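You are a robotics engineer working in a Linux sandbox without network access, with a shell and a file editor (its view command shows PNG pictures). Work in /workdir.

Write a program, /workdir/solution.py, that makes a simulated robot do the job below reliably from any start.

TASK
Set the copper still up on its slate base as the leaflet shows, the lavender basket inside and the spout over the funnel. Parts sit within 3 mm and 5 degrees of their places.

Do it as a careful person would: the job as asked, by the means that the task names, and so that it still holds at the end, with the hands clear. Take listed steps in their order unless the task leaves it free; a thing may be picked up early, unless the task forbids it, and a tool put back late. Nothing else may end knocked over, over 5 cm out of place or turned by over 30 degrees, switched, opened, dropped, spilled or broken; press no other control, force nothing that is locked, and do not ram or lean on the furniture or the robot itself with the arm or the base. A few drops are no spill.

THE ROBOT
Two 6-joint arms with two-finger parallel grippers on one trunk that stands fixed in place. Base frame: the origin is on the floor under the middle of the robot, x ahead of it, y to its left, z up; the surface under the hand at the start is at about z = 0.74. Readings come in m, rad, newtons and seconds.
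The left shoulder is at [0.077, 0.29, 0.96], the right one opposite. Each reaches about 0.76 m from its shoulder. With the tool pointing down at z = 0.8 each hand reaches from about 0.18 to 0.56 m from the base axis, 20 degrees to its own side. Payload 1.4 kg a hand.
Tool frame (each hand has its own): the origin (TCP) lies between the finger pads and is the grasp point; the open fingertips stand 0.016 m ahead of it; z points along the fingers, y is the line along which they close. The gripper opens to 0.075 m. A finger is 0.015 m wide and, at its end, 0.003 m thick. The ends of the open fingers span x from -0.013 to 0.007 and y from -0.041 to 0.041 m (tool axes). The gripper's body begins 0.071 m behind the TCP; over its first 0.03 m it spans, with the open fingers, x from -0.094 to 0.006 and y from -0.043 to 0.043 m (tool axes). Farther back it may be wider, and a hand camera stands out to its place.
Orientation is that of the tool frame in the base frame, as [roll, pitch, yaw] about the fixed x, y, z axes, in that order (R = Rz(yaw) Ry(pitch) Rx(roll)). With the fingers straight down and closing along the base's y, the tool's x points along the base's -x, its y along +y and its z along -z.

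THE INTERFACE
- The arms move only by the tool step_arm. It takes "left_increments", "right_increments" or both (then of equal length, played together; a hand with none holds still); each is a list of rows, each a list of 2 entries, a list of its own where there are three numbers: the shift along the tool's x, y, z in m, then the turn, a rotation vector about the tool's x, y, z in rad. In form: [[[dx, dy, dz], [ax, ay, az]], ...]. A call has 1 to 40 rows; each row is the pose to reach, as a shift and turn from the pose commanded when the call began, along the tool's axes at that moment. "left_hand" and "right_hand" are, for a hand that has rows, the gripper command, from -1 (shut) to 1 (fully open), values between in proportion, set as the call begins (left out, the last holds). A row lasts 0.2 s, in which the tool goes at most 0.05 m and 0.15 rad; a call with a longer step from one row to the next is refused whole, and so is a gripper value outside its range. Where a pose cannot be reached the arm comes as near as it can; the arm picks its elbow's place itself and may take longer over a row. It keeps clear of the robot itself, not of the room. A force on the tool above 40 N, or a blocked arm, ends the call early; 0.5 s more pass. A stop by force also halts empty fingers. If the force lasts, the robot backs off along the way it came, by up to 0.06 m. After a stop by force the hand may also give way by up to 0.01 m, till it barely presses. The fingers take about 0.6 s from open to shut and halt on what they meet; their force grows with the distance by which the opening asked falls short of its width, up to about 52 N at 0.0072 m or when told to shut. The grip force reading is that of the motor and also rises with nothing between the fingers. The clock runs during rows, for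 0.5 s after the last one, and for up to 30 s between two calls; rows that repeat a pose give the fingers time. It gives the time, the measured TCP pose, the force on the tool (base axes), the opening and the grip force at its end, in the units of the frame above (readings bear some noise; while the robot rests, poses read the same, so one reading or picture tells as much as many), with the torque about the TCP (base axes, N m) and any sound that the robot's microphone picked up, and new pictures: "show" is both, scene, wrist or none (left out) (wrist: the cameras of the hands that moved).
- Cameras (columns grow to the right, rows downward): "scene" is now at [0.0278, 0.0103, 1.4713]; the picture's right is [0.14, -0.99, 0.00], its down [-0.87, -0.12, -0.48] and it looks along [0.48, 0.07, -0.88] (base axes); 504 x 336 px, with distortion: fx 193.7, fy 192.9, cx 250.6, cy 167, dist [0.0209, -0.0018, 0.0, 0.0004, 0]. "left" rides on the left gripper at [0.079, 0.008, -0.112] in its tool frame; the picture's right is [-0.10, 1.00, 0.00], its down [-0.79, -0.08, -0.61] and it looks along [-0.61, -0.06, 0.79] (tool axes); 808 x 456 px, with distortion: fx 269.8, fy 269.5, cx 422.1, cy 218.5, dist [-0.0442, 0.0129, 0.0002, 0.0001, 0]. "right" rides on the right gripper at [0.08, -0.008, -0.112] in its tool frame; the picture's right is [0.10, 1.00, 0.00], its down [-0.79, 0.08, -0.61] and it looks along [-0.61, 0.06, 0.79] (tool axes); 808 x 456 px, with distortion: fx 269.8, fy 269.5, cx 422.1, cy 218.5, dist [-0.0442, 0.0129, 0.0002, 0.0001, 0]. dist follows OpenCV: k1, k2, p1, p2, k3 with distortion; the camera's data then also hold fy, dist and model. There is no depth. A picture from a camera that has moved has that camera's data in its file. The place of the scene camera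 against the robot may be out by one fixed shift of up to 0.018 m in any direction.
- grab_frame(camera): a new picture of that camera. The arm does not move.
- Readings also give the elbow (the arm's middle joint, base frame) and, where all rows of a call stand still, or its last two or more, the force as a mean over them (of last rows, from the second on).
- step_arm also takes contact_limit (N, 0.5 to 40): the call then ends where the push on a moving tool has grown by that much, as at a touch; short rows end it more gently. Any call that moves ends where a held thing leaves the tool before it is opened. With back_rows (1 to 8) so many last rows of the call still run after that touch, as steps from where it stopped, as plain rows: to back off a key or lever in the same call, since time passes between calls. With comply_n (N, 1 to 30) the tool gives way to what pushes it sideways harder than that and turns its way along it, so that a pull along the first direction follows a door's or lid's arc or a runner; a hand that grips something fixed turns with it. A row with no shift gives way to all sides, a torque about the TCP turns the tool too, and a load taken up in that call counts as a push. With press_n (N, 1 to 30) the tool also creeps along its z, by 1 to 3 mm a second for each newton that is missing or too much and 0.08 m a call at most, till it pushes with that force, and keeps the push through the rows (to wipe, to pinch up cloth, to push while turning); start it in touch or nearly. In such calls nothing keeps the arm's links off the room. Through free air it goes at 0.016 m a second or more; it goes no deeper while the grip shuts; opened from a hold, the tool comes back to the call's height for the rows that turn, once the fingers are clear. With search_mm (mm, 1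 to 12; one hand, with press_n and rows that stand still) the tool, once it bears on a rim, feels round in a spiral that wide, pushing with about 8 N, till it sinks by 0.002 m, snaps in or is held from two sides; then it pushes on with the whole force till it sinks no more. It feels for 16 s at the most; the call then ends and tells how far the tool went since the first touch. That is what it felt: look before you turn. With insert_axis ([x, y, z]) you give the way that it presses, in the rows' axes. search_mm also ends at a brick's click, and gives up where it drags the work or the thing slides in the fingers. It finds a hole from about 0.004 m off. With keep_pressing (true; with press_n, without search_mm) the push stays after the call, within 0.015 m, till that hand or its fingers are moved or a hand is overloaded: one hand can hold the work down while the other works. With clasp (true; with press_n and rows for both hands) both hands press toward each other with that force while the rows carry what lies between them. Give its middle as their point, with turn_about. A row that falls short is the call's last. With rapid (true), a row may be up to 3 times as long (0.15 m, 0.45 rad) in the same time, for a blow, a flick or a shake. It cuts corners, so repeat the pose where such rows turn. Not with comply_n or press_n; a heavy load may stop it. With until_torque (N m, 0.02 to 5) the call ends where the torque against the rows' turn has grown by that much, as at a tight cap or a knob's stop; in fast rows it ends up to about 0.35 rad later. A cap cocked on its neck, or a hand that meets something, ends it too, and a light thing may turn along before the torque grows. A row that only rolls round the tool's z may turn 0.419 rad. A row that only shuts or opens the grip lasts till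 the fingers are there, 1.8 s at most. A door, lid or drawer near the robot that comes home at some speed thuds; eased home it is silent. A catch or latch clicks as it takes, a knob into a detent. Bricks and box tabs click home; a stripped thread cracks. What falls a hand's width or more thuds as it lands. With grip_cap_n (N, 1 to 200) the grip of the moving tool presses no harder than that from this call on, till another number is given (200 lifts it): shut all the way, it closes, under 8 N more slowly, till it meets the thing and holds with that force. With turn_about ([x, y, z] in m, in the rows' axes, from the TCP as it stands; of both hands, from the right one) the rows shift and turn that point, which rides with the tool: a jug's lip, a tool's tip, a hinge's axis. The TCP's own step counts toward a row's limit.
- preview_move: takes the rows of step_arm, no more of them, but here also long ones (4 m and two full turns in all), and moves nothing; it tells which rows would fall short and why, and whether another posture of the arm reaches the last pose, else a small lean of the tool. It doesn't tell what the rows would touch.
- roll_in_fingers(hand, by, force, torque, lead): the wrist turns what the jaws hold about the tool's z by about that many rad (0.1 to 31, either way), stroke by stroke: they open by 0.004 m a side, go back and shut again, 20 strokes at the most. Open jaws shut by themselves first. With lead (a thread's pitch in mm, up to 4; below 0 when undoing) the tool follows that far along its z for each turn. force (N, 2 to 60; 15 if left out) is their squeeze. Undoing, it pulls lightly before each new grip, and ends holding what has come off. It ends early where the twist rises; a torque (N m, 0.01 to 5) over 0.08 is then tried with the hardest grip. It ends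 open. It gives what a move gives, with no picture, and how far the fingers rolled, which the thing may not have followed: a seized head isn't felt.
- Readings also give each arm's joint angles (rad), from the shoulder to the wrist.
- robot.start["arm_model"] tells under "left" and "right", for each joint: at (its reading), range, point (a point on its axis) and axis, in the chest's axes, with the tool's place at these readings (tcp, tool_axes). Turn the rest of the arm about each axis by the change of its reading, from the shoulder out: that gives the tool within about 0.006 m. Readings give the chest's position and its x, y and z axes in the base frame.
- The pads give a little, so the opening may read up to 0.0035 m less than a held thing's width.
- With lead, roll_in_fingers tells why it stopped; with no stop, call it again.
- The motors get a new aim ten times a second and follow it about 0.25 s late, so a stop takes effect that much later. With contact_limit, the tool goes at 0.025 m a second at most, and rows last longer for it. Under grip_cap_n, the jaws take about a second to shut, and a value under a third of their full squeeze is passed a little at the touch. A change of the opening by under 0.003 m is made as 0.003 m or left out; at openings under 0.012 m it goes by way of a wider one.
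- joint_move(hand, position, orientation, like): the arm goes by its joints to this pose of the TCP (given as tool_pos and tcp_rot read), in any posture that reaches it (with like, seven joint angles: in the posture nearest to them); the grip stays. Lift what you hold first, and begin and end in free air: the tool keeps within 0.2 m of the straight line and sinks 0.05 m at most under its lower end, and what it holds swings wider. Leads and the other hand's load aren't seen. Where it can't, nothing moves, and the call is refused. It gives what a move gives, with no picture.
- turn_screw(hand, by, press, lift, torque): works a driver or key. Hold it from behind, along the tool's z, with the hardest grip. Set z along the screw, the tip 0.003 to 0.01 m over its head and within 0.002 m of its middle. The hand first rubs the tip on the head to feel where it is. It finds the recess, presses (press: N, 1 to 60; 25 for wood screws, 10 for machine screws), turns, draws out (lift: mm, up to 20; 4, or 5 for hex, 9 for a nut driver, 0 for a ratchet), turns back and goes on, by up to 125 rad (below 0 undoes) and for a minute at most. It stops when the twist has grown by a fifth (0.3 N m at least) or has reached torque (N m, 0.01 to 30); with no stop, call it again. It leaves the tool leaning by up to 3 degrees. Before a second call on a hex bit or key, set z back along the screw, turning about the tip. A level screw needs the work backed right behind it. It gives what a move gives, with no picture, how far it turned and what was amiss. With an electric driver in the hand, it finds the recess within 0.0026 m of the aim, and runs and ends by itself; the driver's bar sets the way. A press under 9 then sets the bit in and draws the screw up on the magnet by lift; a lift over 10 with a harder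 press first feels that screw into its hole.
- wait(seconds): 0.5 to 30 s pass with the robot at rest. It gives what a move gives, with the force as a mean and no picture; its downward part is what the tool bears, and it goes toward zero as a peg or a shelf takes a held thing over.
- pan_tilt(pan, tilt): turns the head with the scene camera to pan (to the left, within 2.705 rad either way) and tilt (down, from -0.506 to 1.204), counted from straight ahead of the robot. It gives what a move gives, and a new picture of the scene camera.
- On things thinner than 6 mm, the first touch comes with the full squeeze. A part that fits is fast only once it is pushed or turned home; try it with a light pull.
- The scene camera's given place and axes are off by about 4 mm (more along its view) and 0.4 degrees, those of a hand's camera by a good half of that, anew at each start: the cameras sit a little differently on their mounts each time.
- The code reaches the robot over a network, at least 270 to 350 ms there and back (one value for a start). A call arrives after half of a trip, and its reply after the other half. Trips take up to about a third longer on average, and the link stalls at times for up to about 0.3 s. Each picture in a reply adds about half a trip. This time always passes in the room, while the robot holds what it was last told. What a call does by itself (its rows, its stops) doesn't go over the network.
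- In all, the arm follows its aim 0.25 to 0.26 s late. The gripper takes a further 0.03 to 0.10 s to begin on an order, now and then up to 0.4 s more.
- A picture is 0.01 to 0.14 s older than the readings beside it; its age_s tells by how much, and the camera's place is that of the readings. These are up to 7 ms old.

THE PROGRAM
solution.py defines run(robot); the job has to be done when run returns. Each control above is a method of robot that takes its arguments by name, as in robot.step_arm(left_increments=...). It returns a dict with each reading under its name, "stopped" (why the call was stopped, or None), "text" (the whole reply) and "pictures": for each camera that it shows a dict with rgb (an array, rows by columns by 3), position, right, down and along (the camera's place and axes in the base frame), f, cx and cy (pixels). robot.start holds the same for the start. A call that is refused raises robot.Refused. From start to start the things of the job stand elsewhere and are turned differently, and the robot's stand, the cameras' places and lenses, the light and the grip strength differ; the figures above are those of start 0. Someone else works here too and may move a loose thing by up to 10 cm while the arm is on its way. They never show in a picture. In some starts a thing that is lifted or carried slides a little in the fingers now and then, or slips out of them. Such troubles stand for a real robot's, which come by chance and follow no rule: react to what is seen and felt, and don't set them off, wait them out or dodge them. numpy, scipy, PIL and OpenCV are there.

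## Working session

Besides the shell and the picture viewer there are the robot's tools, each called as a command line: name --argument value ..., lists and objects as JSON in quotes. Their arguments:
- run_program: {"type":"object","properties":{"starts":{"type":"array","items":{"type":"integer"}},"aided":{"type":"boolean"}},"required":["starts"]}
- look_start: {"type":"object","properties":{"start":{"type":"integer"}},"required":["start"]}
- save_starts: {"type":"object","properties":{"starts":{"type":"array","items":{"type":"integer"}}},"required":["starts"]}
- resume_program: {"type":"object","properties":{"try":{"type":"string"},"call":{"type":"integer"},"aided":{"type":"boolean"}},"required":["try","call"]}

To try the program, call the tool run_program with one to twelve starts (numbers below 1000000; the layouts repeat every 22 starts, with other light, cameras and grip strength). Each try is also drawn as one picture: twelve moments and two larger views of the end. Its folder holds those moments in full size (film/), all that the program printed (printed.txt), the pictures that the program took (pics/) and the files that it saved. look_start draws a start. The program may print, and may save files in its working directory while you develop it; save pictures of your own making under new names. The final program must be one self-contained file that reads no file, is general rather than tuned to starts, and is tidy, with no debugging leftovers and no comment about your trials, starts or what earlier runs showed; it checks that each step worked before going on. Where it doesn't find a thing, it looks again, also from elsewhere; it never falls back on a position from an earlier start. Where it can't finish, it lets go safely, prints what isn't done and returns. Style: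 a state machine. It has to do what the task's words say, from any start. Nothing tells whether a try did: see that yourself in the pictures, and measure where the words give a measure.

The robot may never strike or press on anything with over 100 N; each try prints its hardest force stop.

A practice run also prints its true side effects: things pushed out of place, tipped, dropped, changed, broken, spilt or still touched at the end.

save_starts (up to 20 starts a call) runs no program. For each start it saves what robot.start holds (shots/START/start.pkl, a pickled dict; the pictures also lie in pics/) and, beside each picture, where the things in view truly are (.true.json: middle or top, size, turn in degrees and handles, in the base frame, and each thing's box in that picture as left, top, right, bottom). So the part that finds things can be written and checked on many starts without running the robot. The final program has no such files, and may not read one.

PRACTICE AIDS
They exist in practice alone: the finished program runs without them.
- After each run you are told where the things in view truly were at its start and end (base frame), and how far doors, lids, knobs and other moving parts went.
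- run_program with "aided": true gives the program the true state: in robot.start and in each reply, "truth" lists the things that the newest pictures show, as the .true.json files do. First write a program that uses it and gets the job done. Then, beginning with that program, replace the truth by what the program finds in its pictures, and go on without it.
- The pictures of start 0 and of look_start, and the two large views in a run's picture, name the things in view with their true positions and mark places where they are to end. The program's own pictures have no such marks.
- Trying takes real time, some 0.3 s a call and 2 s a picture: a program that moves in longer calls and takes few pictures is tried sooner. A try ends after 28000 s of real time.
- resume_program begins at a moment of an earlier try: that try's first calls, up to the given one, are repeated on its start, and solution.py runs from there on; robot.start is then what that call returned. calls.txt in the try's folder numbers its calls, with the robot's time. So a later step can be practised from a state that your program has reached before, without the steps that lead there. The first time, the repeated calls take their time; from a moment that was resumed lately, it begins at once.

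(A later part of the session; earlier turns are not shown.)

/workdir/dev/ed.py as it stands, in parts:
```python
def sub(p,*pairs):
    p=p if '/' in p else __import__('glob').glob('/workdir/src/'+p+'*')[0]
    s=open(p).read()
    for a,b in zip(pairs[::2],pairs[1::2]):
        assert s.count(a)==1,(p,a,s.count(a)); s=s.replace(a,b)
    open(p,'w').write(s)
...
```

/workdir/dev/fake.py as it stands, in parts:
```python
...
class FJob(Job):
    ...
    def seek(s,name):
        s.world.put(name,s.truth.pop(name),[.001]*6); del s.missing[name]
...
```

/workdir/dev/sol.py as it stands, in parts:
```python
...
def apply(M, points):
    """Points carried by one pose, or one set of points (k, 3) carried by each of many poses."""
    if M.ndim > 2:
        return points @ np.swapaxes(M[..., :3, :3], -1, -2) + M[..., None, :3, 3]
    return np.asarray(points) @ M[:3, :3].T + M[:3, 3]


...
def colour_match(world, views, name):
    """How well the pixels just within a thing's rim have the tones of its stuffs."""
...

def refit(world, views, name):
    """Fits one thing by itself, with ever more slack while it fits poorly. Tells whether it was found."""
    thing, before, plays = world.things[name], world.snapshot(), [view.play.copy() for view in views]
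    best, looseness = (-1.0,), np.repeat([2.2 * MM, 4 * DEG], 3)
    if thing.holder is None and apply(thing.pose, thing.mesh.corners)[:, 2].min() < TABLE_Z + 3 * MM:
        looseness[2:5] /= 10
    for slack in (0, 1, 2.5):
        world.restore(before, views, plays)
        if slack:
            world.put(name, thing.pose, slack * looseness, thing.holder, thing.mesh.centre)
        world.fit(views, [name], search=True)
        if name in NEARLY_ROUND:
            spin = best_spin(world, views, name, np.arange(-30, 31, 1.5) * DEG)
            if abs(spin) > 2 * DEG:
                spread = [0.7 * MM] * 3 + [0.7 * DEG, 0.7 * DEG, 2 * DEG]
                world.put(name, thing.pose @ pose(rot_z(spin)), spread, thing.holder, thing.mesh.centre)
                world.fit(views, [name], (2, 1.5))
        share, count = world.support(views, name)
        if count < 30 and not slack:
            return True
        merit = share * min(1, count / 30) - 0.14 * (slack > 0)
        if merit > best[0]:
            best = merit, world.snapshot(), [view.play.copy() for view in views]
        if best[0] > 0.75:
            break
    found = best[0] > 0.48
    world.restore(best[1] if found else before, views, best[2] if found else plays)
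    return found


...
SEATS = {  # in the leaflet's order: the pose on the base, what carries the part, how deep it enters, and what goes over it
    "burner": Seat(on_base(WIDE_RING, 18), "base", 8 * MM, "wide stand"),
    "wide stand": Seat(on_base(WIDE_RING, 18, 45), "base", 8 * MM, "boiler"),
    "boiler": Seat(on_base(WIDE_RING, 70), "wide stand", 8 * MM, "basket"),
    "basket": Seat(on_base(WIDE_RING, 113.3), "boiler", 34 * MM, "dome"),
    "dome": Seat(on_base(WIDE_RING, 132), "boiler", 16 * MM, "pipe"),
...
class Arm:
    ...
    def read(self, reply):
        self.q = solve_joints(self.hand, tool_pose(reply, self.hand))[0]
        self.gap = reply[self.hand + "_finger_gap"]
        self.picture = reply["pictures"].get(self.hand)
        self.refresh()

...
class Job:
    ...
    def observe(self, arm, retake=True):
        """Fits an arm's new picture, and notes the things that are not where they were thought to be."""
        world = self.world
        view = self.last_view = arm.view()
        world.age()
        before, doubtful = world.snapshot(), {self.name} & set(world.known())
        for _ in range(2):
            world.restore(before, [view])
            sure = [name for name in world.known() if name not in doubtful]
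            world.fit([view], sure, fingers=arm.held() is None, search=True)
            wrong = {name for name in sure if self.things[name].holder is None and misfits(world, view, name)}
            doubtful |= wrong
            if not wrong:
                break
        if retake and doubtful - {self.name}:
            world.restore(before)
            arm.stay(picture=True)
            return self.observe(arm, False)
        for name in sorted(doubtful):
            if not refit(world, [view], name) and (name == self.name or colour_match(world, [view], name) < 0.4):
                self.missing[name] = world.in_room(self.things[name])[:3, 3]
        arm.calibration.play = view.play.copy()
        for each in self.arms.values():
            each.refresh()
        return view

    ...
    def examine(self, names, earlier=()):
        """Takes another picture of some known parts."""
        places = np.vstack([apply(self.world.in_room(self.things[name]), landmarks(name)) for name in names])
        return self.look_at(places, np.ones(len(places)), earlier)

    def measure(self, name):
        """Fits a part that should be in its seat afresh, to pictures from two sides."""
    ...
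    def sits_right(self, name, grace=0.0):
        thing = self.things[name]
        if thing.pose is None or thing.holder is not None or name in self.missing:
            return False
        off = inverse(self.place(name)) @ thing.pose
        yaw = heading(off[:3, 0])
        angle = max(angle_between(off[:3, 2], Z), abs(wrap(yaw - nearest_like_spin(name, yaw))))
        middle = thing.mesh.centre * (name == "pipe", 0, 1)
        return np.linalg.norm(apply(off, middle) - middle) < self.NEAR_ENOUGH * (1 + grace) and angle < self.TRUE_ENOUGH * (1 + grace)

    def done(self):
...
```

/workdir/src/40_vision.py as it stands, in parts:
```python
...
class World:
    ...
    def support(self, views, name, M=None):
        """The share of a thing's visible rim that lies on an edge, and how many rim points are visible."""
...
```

```bash
cd /workdir && cat src/65_plan.py src/70_motion.py
```

```text
# ---------------------------------------------------------------- grasps and moves

SPINS = np.arange(0, 360, 15) * DEG
FINGERTIP = np.array([-1.5, 0, 14.8]) * MM
FULL_GAP = 75 * MM
STANDOFF = 38 * MM
GRASP = np.dtype([("tool", float, (4, 4)), ("point", float, 3), ("width", float), ("gap", float), ("cost", float),
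                  ("kind", int)])
Move = collections.namedtuple("Move", "cost hand grasp goal onto")


def back(distance):
    return shift(z=-distance)


def band(frames, width, depths, tilts, cost=0.0, square=0, rooms=(9, 5)):
    """Grasps across a width (mm), closing along the y of each frame; the tips pass its origin by a depth.

    They lean from its z by the tilts (degrees); those that lean by `square` are the surest.
    """
    rows = []
    for depth, tilt, room in itertools.product(depths, tilts, rooms):
        row = np.zeros(len(frames), GRASP)
        row["tool"] = frames @ pose(rot_y(np.pi - tilt * DEG)) @ shift(*depth * MM * Z - FINGERTIP)
        row["point"], row["width"], row["gap"] = frames[:, :3, 3], width * MM, min((width + 2 * room) * MM, FULL_GAP)
        row["cost"] = cost + ((abs(tilt) - square) / 30) ** 2 + (max(depths) - depth) / 2
        rows.append(row)
    return rows


def around(z, width, depths, cost=0.0, most=100, **options):
    return band(shift(z=z * MM) @ pose(rot_z(SPINS)), width, depths, range(-most, most + 1, 10), cost, **options)


def hoop(radius, z):
    return [row for side in (1, -1) for row in band(
        pose(rot_z(SPINS)) @ pose(rot_z(side * np.pi / 2), (radius * MM, 0, z * MM)), 4.1, (10,), range(-40, 41, 10))]


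def along_pipe():
    slope, rows = np.arctan2(19.1, 133), []
    for x, half in itertools.product((42, 62, 88, 114), (0, SPINS[1] / 2)):
        frames = pose(rot_y(np.pi / 2 + slope), (x * MM, 0, (25 - (x - 7) * np.tan(slope)) * MM)) @ pose(rot_z(SPINS + half))
        rows += band(frames, 12, (9, 6.5, 4), (-115, -90, -65, 65, 90, 115), ((x - 62) / 40) ** 2, 90, (9, 5, 3))
    for x, z in ((0, 2.5), (140, -22.5)):
        rows += band(shift(x * MM, 0, z * MM) @ pose(rot_z(SPINS)), 20.6, (6,), range(-140, 141, 20), 14, 90)
    return rows


def along_thermometer():
    return [row for z, width, cost in ((45, 11.8, 0), (54, 11.8, 2), (20, 18.4, 4))
            for row in around(z, width, (5, 3.5), cost, 140, square=60, rooms=(9, 5, 3))]


def around_pot():
    """Grasps of the neck; those that hide the spout from the hand's camera cost more."""
    rows = around(79, 23, (10, 6))
    for row in rows:
        eyes = (row["tool"] @ MOUNT["left"])[:, :2, 3]
        row["cost"] += 7 * (unit(eyes)[:, 0] < -0.3)
    return rows


BANDS = {"burner": lambda: around(17, 49.8, (4.5, 3)), "wide stand": lambda: hoop(48.15, 53.5),
         "boiler": lambda: around(70, 57.6, (6, 4.5, 3)), "basket": lambda: around(50.5, 13.8, (7, 5)),
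         "dome": lambda: around(73.5, 23, (7.5, 5)), "flask": lambda: around(23, 44, (8, 6)) + around(49, 23, (5,), 1),
         "funnel": lambda: around(29.5, 40.4, (7, 5)), "tall stand": lambda: hoop(38.15, 83.5),
         "pot": around_pot, "pipe": along_pipe, "thermometer": along_thermometer}


def tightness(clearance, usual, least):
    return np.where(clearance > least, np.square(usual / np.maximum(clearance, least)), np.inf)


@functools.cache
def grasps(name):
    """A table of grasps with a column for each spin. Those of one kind differ only in depth and opening."""
    table = np.array(BANDS[name]())
    tools, distance = table["tool"].reshape(-1, 4, 4), MESHES[name].distance
    fingers, radii = finger_points(table["gap"].ravel())
    near = np.min([(distance(apply(tools @ back(d), fingers)) - radii).min(1) for d in (0, 8 * MM, 16 * MM)], 0)
    far = (distance(apply(tools, HAND_SPHERES[:, :3])) - HAND_SPHERES[:, 3]).min(1)
    table["cost"] += (tightness(near, 3.5 * MM, 1.2 * MM) + tightness(far, 6 * MM, 2 * MM)).reshape(table.shape)
    places = np.column_stack([tools[:, :3, :3].reshape(-1, 9), table["point"].reshape(-1, 3)]).round(3) + 0.0
    table["kind"] = np.unique(places, axis=0, return_inverse=True)[1].reshape(table.shape)
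    return table[np.isfinite(table["cost"]).any(1)]


def alike_spins(name):
    """Which spins of a grasp are the same by the part's symmetry."""
    period = 1 if name in ROUND else len(SPINS) // 4 if "stand" in name else len(SPINS)
    return np.subtract.outer(np.arange(len(SPINS)), np.arange(len(SPINS))) % period == 0


def above_table(tools, gaps):
    fingers, radii = finger_points(gaps, FINGER_SPHERES[::4])
    return (((apply(tools, fingers)[..., 2] - radii).min(-1) > TABLE_Z)
            & ((apply(tools, HAND_SPHERES[:, :3])[..., 2] - HAND_SPHERES[:, 3]).min(-1) > TABLE_Z))


class Planner:
    """Chooses hand and grasp. Where one grasp can't serve both ends, the part goes by the table or the other hand."""

    STOPOVER_COST = 8.0
    BRUSH = 2 * MM  # by which a finger may, for want of a better grasp, give way to what stands beside a part

    def __init__(self, world, room):
        self.world, self.room = world, room
        self.random = np.random.default_rng(0)
        self.mishaps = {hand: [] for hand in HANDS}

    def strain(self, hand, tools):
        """The cost of reaching tool poses, with the ways to them and up from them, and of earlier mishaps there."""
        stops = (tools, tools @ back(STANDOFF), shift(z=50 * MM) @ tools)
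        margin = np.min([self.world.arms[hand].solve(M)[1] for M in stops], 0)
        cost = np.where(margin > 0.05, np.square(np.maximum(0.3 - margin, 0) / 0.12), np.inf)
        for M in self.mishaps[hand]:
            cost += 8 * np.exp(-np.square((tools - M)[..., :3, :] / (0.7, 0.7, 0.7, 0.04)).sum((-1, -2)))
        return cost

    def rate(self, hand, name, M, table):
        """For each grasp of a table, the cost of holding the part so at the pose M."""
        tools = M @ table["tool"]
        cost = np.where(np.isfinite(table["cost"]) & above_table(tools, table["gap"]), self.strain(hand, tools), np.inf)
        cost += 6 * behind_deck((tools @ back(STANDOFF) @ MOUNT[hand])[..., :3, 3], tools[..., :3, 3])
        least = np.full(cost.shape + (3,), np.inf)
        for rise, retreat in ((0, 0), (0, 15 * MM), (0, STANDOFF), (25 * MM, 0), (50 * MM, 0)):
            left = np.isfinite(cost) & (least[..., 1] > -self.BRUSH) & (least[..., 2] > 0)
            if left.any():
                stops = shift(z=rise) @ tools[left] @ back(retreat)
                least[left] = np.minimum(least[left], self.room.clearances(hand, stops, table["gap"][left], [name]))
        brushing = np.where(least[..., 1] > -self.BRUSH, 24 - 8 * np.minimum(least[..., 1] / MM, 1), np.inf)
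        return (cost + tightness(least[..., 0] + 2 * MM, 4 * MM, 2.5 * MM) + tightness(least[..., 2], 12 * MM, 2 * MM)
                + np.minimum(tightness(least[..., 1], 4 * MM, 0.5 * MM), brushing))

    def direct(self, hand, name, seat, pick, put):
        table, solve = grasps(name), self.world.arms[hand].solve
        q0, q1 = (solve(M @ table["tool"])[0] for M in (self.world.things[name].pose, seat))
        cost = (table["cost"] + pick)[:, :, None] + put[:, None] + np.where(alike_spins(name), 0, np.inf)
        cost += 0.3 * np.abs(q0[:, :, None] - q1[:, None])[..., 3:].sum(-1)
        kind, i, j = np.unravel_index(cost.argmin(), cost.shape)
        return Move(cost[kind, i, j], hand, table[kind, i], seat @ pose(rot_z(SPINS[j] - SPINS[i])), "seat")

    @contextlib.contextmanager
    def built_up_to(self, step):
        """Imagines the parts before a step of the leaflet in their seats."""
        things = self.world.things
        loose = {name: things[name].pose for name in list(SEATS)[:list(SEATS).index(step)]}
        for name in loose:
            things[name].pose = things["base"].pose @ SEATS[name].pose
        try:
            yield
        finally:
            for name, M in loose.items():
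                things[name].pose = M

    def time_to_fetch(self, name):
        """The step before which a part has to be brought out, as the still would be in the way later; or None."""
        def cost(step):
            """The mean of the three best grasps at a step; a missing one counts as a poor one."""
            with self.built_up_to(step), self.room.arms_parked():
                costs = np.min([table["cost"] + self.rate(hand, name, M, table) for hand in HANDS], 0).ravel()
            return np.r_[np.minimum(costs[cheapest(costs, 3, table["kind"].ravel())], 40), 20, 20, 20][:3].mean() + 20 * np.isinf(costs).all()

        table, M = grasps(name), self.world.things[name].pose
        steps, at_its_turn = list(SEATS)[:list(SEATS).index(name)], cost(name)
        if at_its_turn < self.STOPOVER_COST or not steps:
            return None
        costs = np.array([cost(step) for step in steps])
        return steps[np.flatnonzero(costs <= costs.min() + 1)[-1]] if costs.min() < at_its_turn - self.STOPOVER_COST else None

    def choose(self, name, seat, ways, giver=None):
        """The best next move of a part onto its seat, the table or into the air; or None."""
        hands = [hand for hand in HANDS if hand != giver]
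        table, M = grasps(name), self.world.things[name].pose
        with self.room.arms_parked(hands):
            picks = {hand: self.rate(hand, name, M, table) for hand in hands}
        with self.built_up_to(name), self.room.arms_parked():
            puts = {hand: self.rate(hand, name, seat, table) for hand in HANDS}
        moves = [self.direct(hand, name, seat, picks[hand], puts[hand]) for hand in hands if "seat" in ways]
        if all(move.cost > 2 * self.STOPOVER_COST for move in moves):
            firsts = {hand: (table["cost"] + picks[hand]).ravel() for hand in hands}
            seconds = {hand: (table["cost"] + np.where(alike_spins(name), puts[hand][:, None], np.inf).min(-1)).ravel()
                       for hand in HANDS}
            handed_on = {hand: np.minimum(cost, table["cost"].ravel() + 3 * self.STOPOVER_COST) for hand, cost in seconds.items()}
            for onto, poses, costs in self.stopovers(name):
                if onto in ways and len(poses):
                    rest = handed_on if (name, onto) == ("pipe", "table") else seconds
                    with self.room.arms_parked():
                        moves += self.by_way_of(name, onto, poses, costs, firsts, rest)
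        return min((move for move in moves if np.isfinite(move.cost)), key=lambda move: move.cost, default=None)

    def stopovers(self, name):
        """Sets of poses, each alike but for place and yaw, in which a part can wait for a new grasp; with costs."""
        mesh, random = MESHES[name], self.random
        rests = [("table", roll, TABLE_Z) for roll in resting_rolls(name)[:2 if name in ("pipe", "funnel") else 1]]
        if name == "pipe":
            rests += [("table", 72 * DEG, TABLE_Z), ("table", -72 * DEG, TABLE_Z)]
            rests += itertools.product(["air"], np.array([0, 30, -30, 60, -60]) * DEG, (0.85, 0.94))
        for onto, roll, height in rests:
            x, y, yaw = random.uniform((0.2, -0.4, 0), (0.58, 0.5, 2 * np.pi), (3000 if onto == "table" else 600, 3)).T
            poses = pose(rot_z(yaw), np.column_stack([x, y, 0 * x])) @ lying(mesh, rot_x(roll), height)
            points = apply(poses, mesh.spheres[::3, :3])
            free = self.room.distances(points, 0, [name]).min(1)
            if onto == "table":
                free = np.minimum(free, (points[..., :2] - (self.room.near_edge, self.room.right_edge)).min((1, 2)))
            cost = tightness(free, 35 * MM, 15 * MM)
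            chosen = cheapest(cost + random.uniform(0, 6, len(cost)), 400)
            yield onto, poses[chosen], cost[chosen]

    def by_way_of(self, name, onto, poses, costs, firsts, seconds):
        """Moves to the best of some stopover poses, each with the cost of the whole way to the seat."""
        table, moves = grasps(name).ravel(), []
        level = above_table(poses[0] @ table["tool"], table["gap"])
        for giver, taker in itertools.product(firsts, seconds):
            a, b = (cheapest(np.where(level, cost, np.inf), 70, table["kind"]) for cost in (firsts[giver], seconds[taker]))
            if not len(a) or not len(b) or (onto == "air" and giver == taker):
                continue
            first = costs[:, None] + firsts[giver][a] + self.strain(giver, poses[:, None] @ table["tool"][a])
            second = seconds[taker][b] + self.strain(taker, poses[:, None] @ table["tool"][b])
            crowding = hands_crowding(table[a], table[b]) if onto == "air" else np.zeros((len(a), len(b)))
            second = (np.float32(second)[:, None] + np.float32(crowding)).min(-1)
            k, i = np.unravel_index(cheapest((first + second).ravel(), 120), first.shape)
            if not len(k):
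                continue
            first = costs[k] + firsts[giver][a[i]] + self.rate(giver, name, poses[k], table[a[i]])
            for n in cheapest(first + second[k, i], 5, k):
                M, grasp, parked = poses[k[n]], table[a[i[n]]], dict(self.room.bodies)
                if onto == "air":
                    self.room.set_arm(giver, M @ grasp["tool"], grasp["gap"])
                with self.built_up_to(name):
                    rest = (seconds[taker][b] + self.rate(taker, name, M, table[b])).min()
                self.room.bodies = parked
                moves.append(Move(first[n] + rest + self.STOPOVER_COST, giver, grasp, M, onto))
        return moves

    def outlet(self, hand, name, grasp, goal, onto):
        """Where a held part can go with the grasp as it now is: its goal, a like seat, else the table; or None."""
        options = [] if goal is None else [(onto, goal[None], 0.0)]
        if onto == "seat":
            options.append((onto, goal @ pose(rot_z(SPINS[alike_spins(name)[0]])), 3.0))
        for way, poses, costs in itertools.chain(options, (entry for entry in self.stopovers(name) if entry[0] == "table")):
            costs = costs + self.rate(hand, name, poses, np.repeat(grasp[None], len(poses)))
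            if np.isfinite(costs).any():
                return Move(costs.min(), hand, grasp, poses[costs.argmin()], way)
        return None

    def lookout(self, hand, places, weights, gap, load, earlier):
        """The worth of a hand's best free view of some weighted places, away from earlier views; and the tool's pose."""
        yaw, pitch, roll, distance = self.random.uniform((-2.2, -0.2, -1.9, 0.08), (2.2, 1.1, 1.9, 0.3), (1500, 4)).T
        targets = places[self.random.choice(len(places), len(yaw), p=weights / weights.sum())]
        tools = pose(pointing_down(yaw, pitch, roll), targets) @ pose(p=-distance[:, None] * Z)
        tools = np.concatenate([tools[self.world.arms[hand].solve(tools)[1] > 0.15], PARK[hand][None]])
        cameras = tools @ MOUNT[hand]
        worth = sharpness(cameras, places) * weights
        worth /= 1 + tightness(self.room.clearances(hand, tools, gap, load=load, rough=True).min(1), 20 * MM, 30 * MM)[:, None]
        for view in earlier:
            worth *= 1 - np.exp(-np.square((cameras[:, :3, 3] - view.eye) / 0.12).sum(1, keepdims=True))
        best = np.argsort(-worth.sum(1))[:20]
        worth = [worth[k] @ in_sight(cameras[k, :3, 3], places, self.world.obstacles()) for k in best]
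        return max(worth), tools[best[np.argmax(worth)]]


def sharpness(cameras, places):
    """From 0 to 1: how well hand cameras at poses show each of some places."""
    x, y, z = np.moveaxis(apply(inverse(cameras), places), -1, 0)
    framed = (np.abs(x) < 1.3 * z) & (np.abs(y) < 0.72 * z) & ((y < -0.12 * z) | (np.abs(x) > 0.7 * z))
    return framed * np.minimum(0.2 ** 2 / (x * x + y * y + z * z), 1)


def cheapest(costs, count, kinds=None):
    """The indices of the lowest finite costs, only one of each kind."""
    order = np.argsort(costs, kind="stable")
    if kinds is not None:
        order = order[np.sort(np.unique(kinds[order], return_index=True)[1])]
    return order[np.isfinite(costs[order])][:count]


def hands_crowding(firsts, seconds):
    """The cost of two hands holding one part at once, for each pair of grasps."""
    def spheres(table):
        fingers, radii = finger_points(table["gap"], FINGER_SPHERES[::6])
        solid = np.vstack([HAND_SPHERES[:32:2], HAND_SPHERES[32:], (*-HAND, 50 * MM)])
        return np.concatenate([apply(table["tool"], fingers), apply(table["tool"], solid[:, :3])], 1), np.r_[radii, solid[:, 3]]

    (a, radii), (b, _) = spheres(firsts), spheres(seconds)
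    gaps = [(cdist(b.reshape(-1, 3), one) - radii).min(1).reshape(b.shape[:2]) - radii for one in a]
    return tightness(np.min(gaps, -1), 25 * MM, 10 * MM)


# ---------------------------------------------------------------- the leaflet

def on_base(ring, height, yaw=0):
    return pose(rot_z(yaw * DEG), (ring * MM, 0, height * MM))


Seat = collections.namedtuple("Seat", "pose support depth cover")
SEATS = {  # in the leaflet's order: the pose on the base, what carries the part, how deep it enters, and what goes over it
    "burner": Seat(on_base(WIDE_RING, 18), "base", 8 * MM, "wide stand"),
    "wide stand": Seat(on_base(WIDE_RING, 18, 45), "base", 8 * MM, "boiler"),
    "boiler": Seat(on_base(WIDE_RING, 70), "wide stand", 8 * MM, "basket"),
    "basket": Seat(on_base(WIDE_RING, 113.3), "boiler", 34 * MM, "dome"),
    "dome": Seat(on_base(WIDE_RING, 132), "boiler", 16 * MM, "pipe"),
    "flask": Seat(on_base(SMALL_RING, 18), "base", 8 * MM, "funnel"),
    "funnel": Seat(on_base(SMALL_RING, 59.6), "flask", 14.4 * MM, "pot"),
    "tall stand": Seat(on_base(MIDDLE_RING, 18, 45), "base", 8 * MM, "pot"),
    "pot": Seat(on_base(MIDDLE_RING, 100), "tall stand", 8 * MM, "pipe"),
    "pipe": Seat(on_base(WIDE_RING, 215), "dome", 13 * MM, "thermometer"),
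    "thermometer": Seat(on_base(WIDE_RING, 241), "pipe", 14 * MM, None)}
# ---------------------------------------------------------------- moving an arm

class Trouble(Exception):
    """A step did not go as planned."""


class Arm:
    """Drives one arm by true tool poses, and makes up for the lag of its soft joints."""

    LONGEST_STEP, LOADED_STEP, WIDEST_TURN, MOST_ROWS = 0.04, 0.024, 0.12, 40
    FRICTION = np.array([1.7, 5.6, 3.2, 2.6, 2.2, 3.0]) * 1e-3  # rad by which each joint trails its motion
    GIVE = np.array([12.5, 12.5, 12.5, 55, 50, 50]) * 1e-3  # rad per N m
    REVERSAL, MOST_BIAS = 0.006, np.repeat([8 * MM, 0.03], 3)

    def __init__(self, robot, room, hand):
        self.robot, self.room, self.world, self.hand = robot, room, room.world, hand
        self.calibration = self.world.arms[hand]
        self.command = tool_pose(robot.start, hand)
        self.drag, self.bias = np.zeros((2, 6))
        self.read(robot.start)

    def read(self, reply):
        self.q = solve_joints(self.hand, tool_pose(reply, self.hand))[0]
        self.gap = reply[self.hand + "_finger_gap"]
        self.picture = reply["pictures"].get(self.hand)
        self.refresh()

    def refresh(self):
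        thing = self.held()
        self.calibration.payload = () if thing is None else ((6, MASS[thing.name], apply(thing.pose, thing.mesh.mass_centre)),)
        self.tool = self.calibration.frames(self.q, self.calibration.play)[-1]
        self.world.tools[self.hand] = self.tool
        self.room.set_arm(self.hand, self.tool, self.gap, self.load())

    def held(self):
        return next((thing for thing in self.world.things.values() if thing.holder == self.hand), None)

    def load(self):
        thing = self.held()
        if thing is None:
            return None
        return np.column_stack([apply(thing.pose, thing.mesh.spheres[:, :3]), thing.mesh.spheres[:, 3]])

    def view(self):
        return View(self.calibration, self.picture, self.q, self.gap)

    def send(self, poses, picture=False, gap=None):
        """Plays commanded poses, one to a row."""
        options = {} if gap is None else {self.hand + "_hand": float(np.clip(2 * gap / FULL_GAP - 1, -1, 1))}
        for first in range(0, len(poses), self.MOST_ROWS):
            part = poses[first:first + self.MOST_ROWS]
            rows = [[M[:3, 3].tolist(), turn_vector(M[:3, :3]).tolist()] for M in inverse(self.command) @ part]
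            if picture and first + len(part) == len(poses):
                options["show"] = "wrist"
            try:
                reply = self.robot.step_arm(**{self.hand + "_increments": rows}, **options)
            except self.robot.Refused as refusal:
                raise Trouble(f"a move was refused: {refusal}") from None
            self.read(reply)
            halt = reply["stopped"] or next((reply[key] for key in reply if "out of reach" in key), None)
            self.command = tool_pose(reply, self.hand) if halt else part[-1]
            if halt:
                self.drag, self.bias = np.zeros((2, 6))
                raise Trouble(f"the {self.hand} arm was halted: {halt}")

    def play(self, joints, steps, rest, **options):
        """Goes through commanded joint angles, at most a step's length in each row, and rests there."""
        joints = np.vstack([solve_joints(self.hand, self.command)[0], np.clip(joints, JOINT_LOW + 0.01, JOINT_HIGH - 0.01)])
        fine = np.arange(4 * len(joints) - 3) / 4
        joints, steps = interpolate(fine, np.arange(len(joints)), joints), np.repeat(steps * np.ones(len(joints) - 1), 4)
        poses = forward(self.hand, joints)
        moves = inverse(poses[:-1]) @ poses[1:]
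        rows = np.maximum(np.linalg.norm(moves[:, :3, 3], axis=1) / steps,
                          np.linalg.norm(turn_vector(moves[:, :3, :3]), axis=1) / self.WIDEST_TURN)
        clock = np.r_[0, np.cumsum(rows + 1e-9)]
        ticks = np.r_[np.linspace(0, clock[-1], int(clock[-1]) + 2)[1:], [clock[-1]] * rest]
        self.send(forward(self.hand, interpolate(ticks, clock, joints)), **options)

    def follow(self, tools, steps, rest=1, free=True, **options):
        """Goes through true tool poses. The commands lead by the expected lag; a free move improves its estimate."""
        last, commands = self.q, []
        for q in map(self.calibration.joints_for, tools):
            self.drag += (np.sign(q - last) - self.drag) * (1 - np.exp(-np.abs(q - last) / self.REVERSAL))
            self.bias *= np.exp(-np.abs(q - last).max() / 0.3)
            sag = self.GIVE * weight_torques(link_frames(self.hand, q), self.calibration.payload)
            commands.append(nudged(forward(self.hand, q + self.FRICTION * self.drag - sag), self.bias))
            last = q
        self.play(solve_joints(self.hand, np.array(commands))[0], steps, rest, **options)
        if free:
            miss = offset(forward(self.hand, self.q), forward(self.hand, last))
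            self.bias = np.clip(self.bias + 0.6 * miss, -self.MOST_BIAS, self.MOST_BIAS)

    def line(self, goal, step=10 * MM, start=None, **options):
        """Goes straight to a tool pose; by way of a start, if one is given."""
        first = self.tool if start is None else start
        way = offset(first, goal)
        shares = np.linspace(0, 1, int(np.linalg.norm(way[:3]) / 0.01) + 2)[start is None:]
        self.follow([nudged(first, share * way) for share in shares], step, **options)

    def miss(self, goal, point=np.zeros(3)):
        """How far a point of the tool frame is from where it would be at a pose."""
        return apply(self.tool, point) - apply(goal, point)

    def error(self, goal, point=np.zeros(3)):
        """One length for the miss of a point, whose height counts half, and for the turn."""
        swing = np.linalg.norm(offset(self.tool, goal)[3:])
        return max(np.linalg.norm(self.miss(goal, point) * (1, 1, 0.5)), 0.05 * swing)

    def home_in(self, goal, tolerance, point, tries):
        """Corrects till a point of the tool frame is near enough to its place."""
        for _ in range(tries):
            if self.error(goal, point) > tolerance:
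                self.line(goal)

    def travel(self, goal, gap=None, skip=(), picture=False):
        """Goes to a tool pose on a path that is clear of all known things."""
        path = self.room.path(self.hand, self.tool, goal, max(self.gap, gap or 0), self.load(), skip)
        if path is None:
            raise Trouble(f"the {self.hand} arm finds no free way")
        tools, clearance = path
        longest = self.LONGEST_STEP if self.held() is None else self.LOADED_STEP
        steps = np.clip(0.9 * ndimage.minimum_filter1d(clearance, 3), 12 * MM, longest)
        self.follow(tools[1:], steps[1:], rest=2, gap=gap, picture=picture)

    def swing(self, goal, picture=False):
        """Goes by the joints to a pose of the readings, high above the table."""
        self.play([solve_joints(self.hand, goal)[0]], self.LONGEST_STEP, 2, picture=picture)

    def stay(self, **options):
        self.send(self.command[None], **options)

    def grip(self, gap):
        self.stay(gap=gap)

    def relax(self):
        """Takes the command back to where the arm is, so that it presses on nothing."""
        self.play([self.q], self.LONGEST_STEP, 0)
        self.drag, self.bias = np.zeros((2, 6))

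    def parked(self):
        return self.error(PARK[self.hand]) < 0.02

    def park(self):
        if not self.parked():
            self.travel(PARK[self.hand])


def interpolate(at, places, rows):
    return np.column_stack([np.interp(at, places, column) for column in np.transpose(rows)])
```

```bash
cd /workdir && cat src/60_room.py; cat dev/fake.py; cat fk mk rp
```

```text
# ---------------------------------------------------------------- room for the arms

def finger_spheres():
    """Rows of x, y, z and radius that fill the finger on the +y side of a shut hand."""
    levels, fronts, thicknesses, backs = np.transpose([(z, b[0], c[1], d) for z, _, b, c, d in FINGER_SECTIONS])
    rows, z = [], levels[-1] - 1.4
    while z > -55:
        front, radius, back = (np.interp(z, levels, row) for row in (fronts, thicknesses / 2, backs))
        count = int((front - back) / max(1.9 * radius, 4)) + 1
        rows += [(x, radius, z, radius) for x in np.linspace(back + radius, front - radius, count)]
        z -= max(1.5 * radius, 4)
    return np.array(rows) * MM


FINGER_SPHERES = finger_spheres()
HAND_SPHERES = MM * np.array(
    [(x, y, z, 18) for x in (-82, -55, -28, -2) for y in (-32, -11, 11, 32) for z in (-75, -92)]
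    + [(-44, 0, z, 38) for z in (-115, -145, -175, -200)] + [(83, 0, -120, 30), (52, 0, -120, 20), (22, 0, -115, 20)])
LINK_SPHERES = {3: MM * np.array([(0, 0, z, 46) for z in (0, 37, 74)] + [(-30, 0, 60, 44), (-60, 0, 74, 45)]),
                2: MM * np.array([(0, 0, 0, 58)] + [(-60, 0, z, 52) for z in (10, 60, 110, 160, 205)]),
                1: MM * np.array([(0, 0, 200, 58)])}
GUARDED_FINGER = MM * np.array([(3, 1, 11, 10), (-6, -3, -10, 21), (-21, -7, -30, 30), (0, 10, -37, 15), (0, 19, -57, 14),
                                (-43, -4, -58, 36), (-84, 13, -61, 19)])
GUARDED_HAND = MM * np.array([(-14, 19, -77, 29), (-75, 24, -82, 25), (87, 0, -119, 22), (-45, 0, -172, 37)])
FAR = 60 * MM
PARK = {"left": pose(pointing_down(35 * DEG, 12 * DEG), (0.245, 0.45, 1.02)),
        "right": pose(pointing_down(0, 12 * DEG), (0.27, -0.32, 1.03))}


def finger_points(gaps, spheres=FINGER_SPHERES):
    """In the tool frame, for each gap: the centres of both fingers' spheres; and their radii."""
    one = spheres[:, :3] + np.multiply.outer(np.asarray(gaps) / 2, Y)[..., None, :]
    return np.concatenate([one, one * (1, -1, 1)], -2), np.tile(spheres[:, 3], 2)


def trunk_distance(points):
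    """From points to the robot's deck, mast and shoulders."""
    x, y, z = np.moveaxis(points, -1, 0)
    deck = np.hypot(np.maximum(x - DECK_FRONT, 0), np.maximum(z - DECK_TOP, 0))
    shoulder = np.hypot(np.hypot(x - 0.06, np.abs(y) - 0.3), np.maximum(z - 0.978, 0)) - 0.055
    return np.minimum(np.minimum(deck, shoulder), np.hypot(x, y) - 0.05)


def guard_clearances(calibration, q, gaps):
    """For true joint angles: how far the robot, which goes by its readings, is from refusing to come nearer to itself."""
    tools = forward(calibration.hand, q - calibration.values[:6])
    spheres = finger_points(gaps, GUARDED_FINGER), finger_points(0.0, GUARDED_HAND)
    return np.min([(trunk_distance(apply(tools, centres)) - radii).min(1) for centres, radii in spheres], 0)


def body(calibration, tools, q, gaps, load=None, rough=False):
    """An arm as spheres at each of many tool poses: centres, radii, and how many are of the fingers and the load."""
    fingers, radii = finger_points(gaps, FINGER_SPHERES[::4] + (0, 0, 0, 1.5 * MM) if rough else FINGER_SPHERES)
    if load is not None:
        fingers = np.concatenate([fingers, np.broadcast_to(load[:, :3], (len(tools), len(load), 3))], 1)
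        radii = np.r_[radii, load[:, 3]]
    frames = link_frames(calibration.hand, q)
    centres = [apply(tools, fingers), apply(tools, HAND_SPHERES[:, :3])]
    centres += [apply(calibration.seat() @ frames[k], spheres[:, :3]) for k, spheres in LINK_SPHERES.items()]
    others = [spheres[:, 3] for spheres in (HAND_SPHERES, *LINK_SPHERES.values())]
    return np.concatenate(centres, 1), np.concatenate([radii, *others]), len(radii)


def other(hand):
    return HANDS[1 - HANDS.index(hand)]


class Room:
    """What an arm has to keep clear of: table, wall, its stand, clutter, the known things and the other arm."""

    def __init__(self, world):
        self.world = world
        self.near_edge, self.right_edge = 0.15, -0.25
        self.clutter = self.heights = None
        self.bodies = {}

    def set_clutter(self, heights):
        self.heights = heights
        cells = np.argwhere(heights[::2, ::2, None] > np.arange(0, 0.3, 2 * Volume.CELL)) * 2 * Volume.CELL
        self.clutter = Field(cells + (*TABLE_AREA[0], TABLE_Z), 2 * Volume.CELL, FAR) if len(cells) else None

    def open_places(self):
        """Points just over the table, all over the part of it that is free of tall things."""
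        cells = np.argwhere(self.heights[::8, ::8] <= Volume.LOW_CLUTTER) * 8 * Volume.CELL + TABLE_AREA[0]
        cells = cells[(cells > (self.near_edge, self.right_edge)).all(1) & (cells[:, 0] < 0.72)]
        return np.column_stack([cells, np.full(len(cells), TABLE_Z + 25 * MM)])

    def set_arm(self, hand, tool, gap, load=None):
        calibration = self.world.arms[hand]
        centres, radii, _ = body(calibration, tool[None], calibration.solve(tool[None])[0], [gap], load)
        self.bodies[hand] = np.float32(centres[0]), np.float32(radii)

    @contextlib.contextmanager
    def arms_parked(self, hands=HANDS):
        actual = dict(self.bodies)
        for hand in hands:
            self.set_arm(hand, PARK[hand], 0.0)
        try:
            yield
        finally:
            self.bodies = actual

    def distances(self, points, radii, skip=(), beside=None):
        """From spheres to all but the table and the things to skip; beside names an arm that is in the way."""
        points, radii = np.float32(points), np.broadcast_to(np.float32(radii), points.shape[:-1])
        wall = points[..., 1] - min(-0.48, self.right_edge - 0.18)
        distance = np.minimum(np.minimum(wall, trunk_distance(points)), FAR + radii)
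        if self.clutter is not None:
            distance = np.minimum(distance, self.clutter(points) - 3 * MM)
        for thing in self.world.things.values():
            if thing.pose is not None and thing.holder is None and thing.name not in skip:
                corners = apply(thing.pose, thing.mesh.corners)
                near = within_box(points, distance, corners.min(0), corners.max(0))
                found = thing.mesh.distance(apply(inverse(thing.pose), points[near]))
                distance[near] = np.minimum(distance[near], found)
        if beside in self.bodies:
            centres, sizes = self.bodies[beside]
            near = within_box(points, distance, (centres - sizes[:, None]).min(0), (centres + sizes[:, None]).max(0))
            for group in (sizes < 6 * MM, (sizes >= 6 * MM) & (sizes < 25 * MM), sizes >= 25 * MM):
                found, k = cKDTree(centres[group]).query(points[near])
                distance[near] = np.minimum(distance[near], found - sizes[group][k])
        return distance - radii

    def clearances(self, hand, tools, gaps, skip=(), load=None, rough=False):
        """For each tool pose: fingers to the table, fingers and load to all else, the rest of the arm to all."""
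        calibration, gaps = self.world.arms[hand], np.broadcast_to(gaps, len(tools))
        q = calibration.solve(tools)[0]
        centres, radii, count = body(calibration, tools, q, gaps, load, rough)
        height, distance = centres[..., 2] - radii - TABLE_Z, self.distances(centres, radii, skip, other(hand))
        rest = np.minimum(np.minimum(height, distance)[:, count:].min(1), guard_clearances(calibration, q, gaps) + MM)
        return np.column_stack([height[:, :count].min(1), distance[:, :count].min(1), rest])

    def path(self, hand, start, goal, gap, load=None, skip=()):
        """Tool poses from start to goal with the clearance at each, or None. A load is carried low."""
        best = None
        for lanes in ((4,) if load is not None else (0, 4)):
            tools, ends = self.lattice(hand, start, goal, lanes)
            shape, tools = tools.shape[:3], tools.reshape(-1, 4, 4)
            margin, clearance = self.world.arms[hand].solve(tools)[1], np.full(len(tools), -1.0)
            reached = margin > min(0.04, *margin[ends] - 0.01)
            clearance[reached] = self.clearances(hand, tools[reached], gap, skip, load, rough=True).min(1)
            wanted = 40 * MM if load is None else 28 * MM
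            toll = 1 + 30 * np.maximum(1 - clearance / wanted, 0) ** 3 + 20 * np.maximum(0.2 - margin, 0)
            if load is not None:
                toll += 12 * (tools[:, 2, 3] - tools[:, 2, 3].min())
            least = min(8 * MM, *clearance[ends] - 1.5 * MM)
            route = cheapest_route(tools, np.where(reached & (clearance > least), toll, np.inf), shape, *ends)
            if route is not None:
                best = smoothed(tools[route]), clearance[route]
                if clearance[route].min() > min(20 * MM, *clearance[ends] - 3 * MM):
                    break
        return best

    def lattice(self, hand, start, goal, lanes):
        """Tool poses by progress, lane and height between two poses, and the indices of these two."""
        calibration, (a, b) = self.world.arms[hand], (start[:3, 3], goal[:3, 3])
        q0, q1 = calibration.solve(np.array([start, goal]))[0]
        count = int(max(np.linalg.norm((b - a)[:2]) / 0.016, np.abs(q1 - q0).max() / 0.12)) + 3
        progress = np.linspace(0, 1, count)[:, None]
        R = (calibration.seat() @ forward(hand, q0 + progress * (q1 - q0)))[:, :3, :3]
        low, high = sorted((a[2], b[2]))
        heights = np.r_[np.linspace(low, high, int((high - low) / 0.018) + 2), np.arange(high + 0.016, max(high + 0.1, 1.13), 0.018)]
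        aside = np.arange(-lanes, lanes + 1)[:, None] * 0.028 * unit(np.cross(Z, b - a + 1e-6 * X))
        places = ((a + progress * (b - a))[:, None] + aside)[:, :, None] * (1, 1, 0) + heights[:, None] * Z
        ends = [(k, lanes, np.abs(heights - z).argmin()) for k, z in ((0, a[2]), (count - 1, b[2]))]
        return pose(R[:, None, None], places), np.ravel_multi_index(np.transpose(ends), places.shape[:3])


def within_box(points, reach, low, high):
    outside = np.maximum(np.abs(points - np.float32(high + low) / 2) - np.float32(high - low) / 2, 0)
    return np.square(outside) @ np.ones(3, np.float32) < np.square(np.maximum(reach, 1e-3))


def cheapest_route(tools, toll, shape, first, last):
    """The indices of the cheapest way through a lattice of poses, or None."""
    cells = np.argwhere(np.isfinite(toll).reshape(shape))
    sources, targets = [], []
    for step in itertools.product((0, 1), (-1, 0, 1), (-1, 0, 1)):
        inside = ((cells + step >= 0) & (cells + step < shape)).all(1) & any(step)
        sources.append(np.ravel_multi_index(cells[inside].T, shape))
        targets.append(np.ravel_multi_index((cells[inside] + step).T, shape))
    i, j = np.concatenate(sources), np.concatenate(targets)
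    length = np.linalg.norm(tools[i, :3] * (0.05, 0.05, 0.05, 1) - tools[j, :3] * (0.05, 0.05, 0.05, 1), axis=(1, 2))
    cost = (length + 1e-6) * (toll[i] + toll[j])
    graph = sparse.csr_matrix((cost[np.isfinite(cost)], (i[np.isfinite(cost)], j[np.isfinite(cost)])), (len(toll),) * 2)
    before, route = sparse.csgraph.dijkstra(graph, indices=first, return_predecessors=True)[1], [last]
    while route[-1] != first:
        route.append(before[route[-1]])
        if route[-1] < 0:
            return None
    return route[::-1]


def smoothed(tools):
    tools = tools.copy()
    tools[1:-1, :3, 3] = (tools[:-2, :3, 3] + 3 * tools[1:-1, :3, 3] + tools[2:, :3, 3]) / 5
    return tools
"""The state machine on an ideal robot with perfect sight. fake.py MAP[:seed[:pdrop[:pmove]]] ..."""
from surveytest import *
import sol
Arm.FRICTION=Arm.FRICTION*0; Arm.GIVE=Arm.GIVE*0
class FArm(Arm):
    def __init__(s,job,hand):
        s.job,s.room,s.world,s.hand=job,job.room,job.world,hand; s.calibration=s.world.arms[hand]; s.q=s.calibration.joints_for(PARK[hand]); s.command=forward(hand,s.q); s.gap=.075; s.drag,s.bias=np.zeros((2,6)); s.picture=None; s.refresh()
    def send(s,poses,picture=False,gap=None):
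        j=s.job; j.calls+=1; j.rows+=len(poses)
        if gap is not None: s.gap=j.move.grasp['width'] if gap==0 else min(gap,.075)
        q,m=solve_joints(s.hand,poses); g=guard_clearances(s.calibration,q+s.calibration.values[:6],np.full(len(q),s.gap))
        if m.min()<0 or g.min()<0: j.log.append('(%s margin %.2f guard %.0f)'%(j.st,m.min(),g.min()*1e3))
        if j.st in('approach','carry','plan','inspect','recover','lift') and len(poses)>3:
            T=np.array([s.calibration.frames(a,0)[-1] for a in q[1:]]); c=s.room.clearances(s.hand,T,s.gap,[j.name],s.load())
            if c[:,1:].min()<0: j.log.append('(%s HIT %.0f)'%(j.st,c[:,1:].min()*1e3))
        s.command=poses[-1]; s.q=q[-1]; s.refresh()
        if j.st=='carry' and s.held() is not None and j.rng.random()<j.pdrop and j.drops<2:
            j.drops+=1; n=s.held().name; k=j.rng.integers(len(poses)); at=(poses[k]@s.held().pose)[:3,3]
            j.truth[n]=j.random_rest(n,at,.06,True); s.gap=0.; raise Trouble('dropped at %s roll %.0f'%(j.truth[n][:2,3].round(2),angle_between(j.truth[n][:3,2],Z)/DEG))
class FJob(Job):
    def __init__(s,n,seed=0,pdrop=0,pmove=0):
        o=mapped(n); s.__dict__.update(o.__dict__); s.agenda=None; s.setbacks=collections.Counter(); s.move=s.giver=None; s.last_view=None; s.lowerings=0
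        s.calls=s.rows=s.drops=s.moves=0; s.log=[]; s.truth={}; s.rng=np.random.default_rng(seed); s.pdrop,s.pmove=pdrop,pmove; s.st=''
        s.arms={h:FArm(s,h) for h in HANDS}
    def random_rest(s,n,at,r,tumble):
        mesh=MESHES[n]
        for k in range(3000):
            rolls=resting_rolls(n)[:2 if n=='funnel' else 9]
            if tumble: M=shift(*at[:2]+s.rng.normal(0,r*(.6+k/300),2))@lying(mesh,rot_z(s.rng.uniform(0,6.3))@rot_x(rolls[0] if s.rng.random()<.5 else s.rng.choice(rolls)))
            else: M=shift(*s.rng.uniform(-.07,.07,2))@s.things[n].pose
            P=apply(M,mesh.spheres[:,:3]); c=apply(M,mesh.centre)
            if s.room.distances(P,0,[n]).min()>(.004 if tumble else .012) and c[0]>s.room.near_edge+.02 and c[1]>s.room.right_edge+.02: return M
        return s.things[n].pose
    def observe(s,arm,retake=True):
        for n,M in list(s.truth.items()):
            if s.things[n].pose is not None and s.things[n].holder is None: s.missing[n]=s.things[n].centre()
        s.last_view=type('V',(),dict(eye=(arm.tool@MOUNT[arm.hand])[:3,3])); return s.last_view
    def seek(s,name):
        s.world.put(name,s.truth.pop(name),[.001]*6); del s.missing[name]
    def enter(s,state):
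        s.st=state.__name__; t0=time.time()
        if s.st=='approach':
            m=s.move; s.log.append('%s:%s%s%.0f'%(s.name[:4],m.hand[0],{'seat':'','table':'T','air':'A'}[m.onto],m.cost))
            if s.giver is None and s.rng.random()<s.pmove and s.moves<2 and apply(s.part.pose,s.part.mesh.corners)[:,2].min()<TABLE_Z+.003:
                s.moves+=1; s.truth[s.name]=s.random_rest(s.name,None,0,False); s.log.append('moved to %s'%s.truth[s.name][:2,3].round(2))
        r=super().enter(state)
        if time.time()-t0>25: s.log.append('(%s %.0fs)'%(s.st,time.time()-t0))
        return r
def play(key,verbose=False):
    a=key.split(':'); j=FJob(int(a[0]),*[f(x) for f,x in zip((int,float,float),a[1:])]); t0=time.time()
    sol.print=lambda t: j.log.append('!'+t.split(': ',1)[-1])
    state=j.take_stock
    while state is not None: state=j.enter(state)
    L=[x for x in j.log if verbose or x[0] in '!(m' or 'T' in x or 'A' in x or float(x.split(':')[1].lstrip('lrTA'))>6]
    L=[k+(' x%d'%n if n>1 else '') for k,n in ((k,len(list(g))) for k,g in itertools.groupby(L))]
    print(key,'%d calls %.0fs'%(j.calls,time.time()-t0),' '.join(L)[:900],flush=True); return j
if __name__=='__main__':
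    for k in sys.argv[1:]:
        try: play(k)
        except Exception as e:
            import traceback; print(k,'CRASH',repr(e)[:100],[(f.name,f.lineno) for f in traceback.extract_tb(e.__traceback__)[-3:]])
#!/bin/bash
cd /workdir; python build.py; printf '%s\n' "$@" | xargs -P2 -n1 ./py dev/fake.py
#!/bin/bash
# ./mk ['{"stop":..,"resume":..}']  -> solution.py with dev hooks
cd /workdir; python build.py; cat dev/sol.py dev/harness.py > solution.py; echo "${1:-{\}}" > tmp/cfg.json; python -m py_compile solution.py; cat tmp/cfg.json
#!/bin/bash
cd /workdir; ls -d runs/$1* | sed 's/runs.//' | xargs -P2 -n1 ./py dev/replay.py | sort | cut -c1-250
```

```bash
cd /workdir && cat dev/ed.py | head -30; cat > tmp/e1.py <<'EOF'
from ed import *
sub('80','''        return np.linalg.norm(apply(off, middle) - middle) < self.NEAR_ENOUGH * (1 + grace) and angle < self.TRUE_ENOUGH * (1 + grace)
''','''        miss = (apply(off, middle) - middle) * ((0.6, 0.6, 1) if SEATS[name].support == "base" else 1)  # a ring holds these
        return np.linalg.norm(miss) < self.NEAR_ENOUGH * (1 + grace) and angle < self.TRUE_ENOUGH * (1 + grace)
''','''            if not refit(world, [view], name) and (name == self.name or colour_match(world, [view], name) < 0.4):
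''','''            if not refit(world, [view], name) and (name == self.name or gone(world, view, name)):
''')
sub('50','''def refit(world''','''def gone(world, view, name):
    """Whether a good part of a thing should show, and does not even by its colour."""
    return world.support([view], name)[1] >= 50 and colour_match(world, [view], name) < 0.4


def refit(world''')
EOF
./py tmp/e1.py
python - <<'EOF'
import re
p='/workdir/dev/fake.py'
s=open(p).read()
s=s.replace("s.move=s.giver=None; s.last_view=None","s.move=s.giver=s.aim=None; s.last_view=None")
s=s.replace("    def seek(s,name):","    def measure(s,name):\n        s.examine([name]); s.missing.pop(name,None)\n    def seek(s,name):")
open(p,'w').write(s)
EOF
time ./fk 0 1 2 3 4 5 6 7 8 10 11 12 13 14 15 16 17 18 19 20 21 31 2>&1 | cut -c1-300
```

```text
def sub(p,*pairs):
    p=p if '/' in p else __import__('glob').glob('/workdir/src/'+p+'*')[0]
    s=open(p).read()
    for a,b in zip(pairs[::2],pairs[1::2]):
        assert s.count(a)==1,(p,a,s.count(a)); s=s.replace(a,b)
    open(p,'w').write(s)
def between(p,a,b,new):
    """replaces from the start of a up to (not including) b"""
    p=p if '/' in p else __import__('glob').glob('/workdir/src/'+p+'*')[0]
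    s=open(p).read(); assert s.count(a)==1,(a,s.count(a)); i=s.index(a); j=s.index(b,i+1) if b else len(s)
    open(p,'w').write(s[:i]+new+s[j:])
1 137 calls 23s ther:r7 !The still is set up.
0 152 calls 29s ther:rT13 !The still is set up.
2 153 calls 19s pot:rT12 !The still is set up.
3 138 calls 26s ther:l9 !The still is set up.
4 139 calls 17s funn:r10 !The still is set up.
5 139 calls 17s !The still is set up.
6 164 calls 21s pot:rT12 pipe:rT14 !The still is set up.
7 139 calls 17s ther:r8 !The still is set up.
8 146 calls 20s pipe:rA24 !The still is set up.
10 157 calls 24s ther:lT14 pipe:rA13 !The still is set up.
11 157 calls 24s pot:rT10 pipe:rA14 !The still is set up.
12 149 calls 18s ther:rT20 !The still is set up.
13 163 calls 23s pot:r7 pipe:rT12 ther:rT15 !The still is set up.
14 165 calls 28s pot:r8 pipe:rT9 ther:rT18 !The still is set up.
15 154 calls 20s ther:lT17 !The still is set up.
17 149 calls 18s ther:rT17 !The still is set up.
16 165 calls 29s pipe:rT10 pipe:l8 ther:rT18 !The still is set up.
19 146 calls 24s pot:r13 pipe:rA15 !The still is set up.
18 170 calls 33s funn:rT14 (lift HIT -2) pipe:rT9 ther:r46 !The still is set up.
20 159 calls 31s ther:lT18 pipe:rA12 !The still is set up.
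21 159 calls 28s pipe:lT47 pipe:lA12 !The still is set up.
31 151 calls 15s pot:rT13 !The still is set up.
real	4m24.500s
user	8m20.323s
sys	0m9.834s
```

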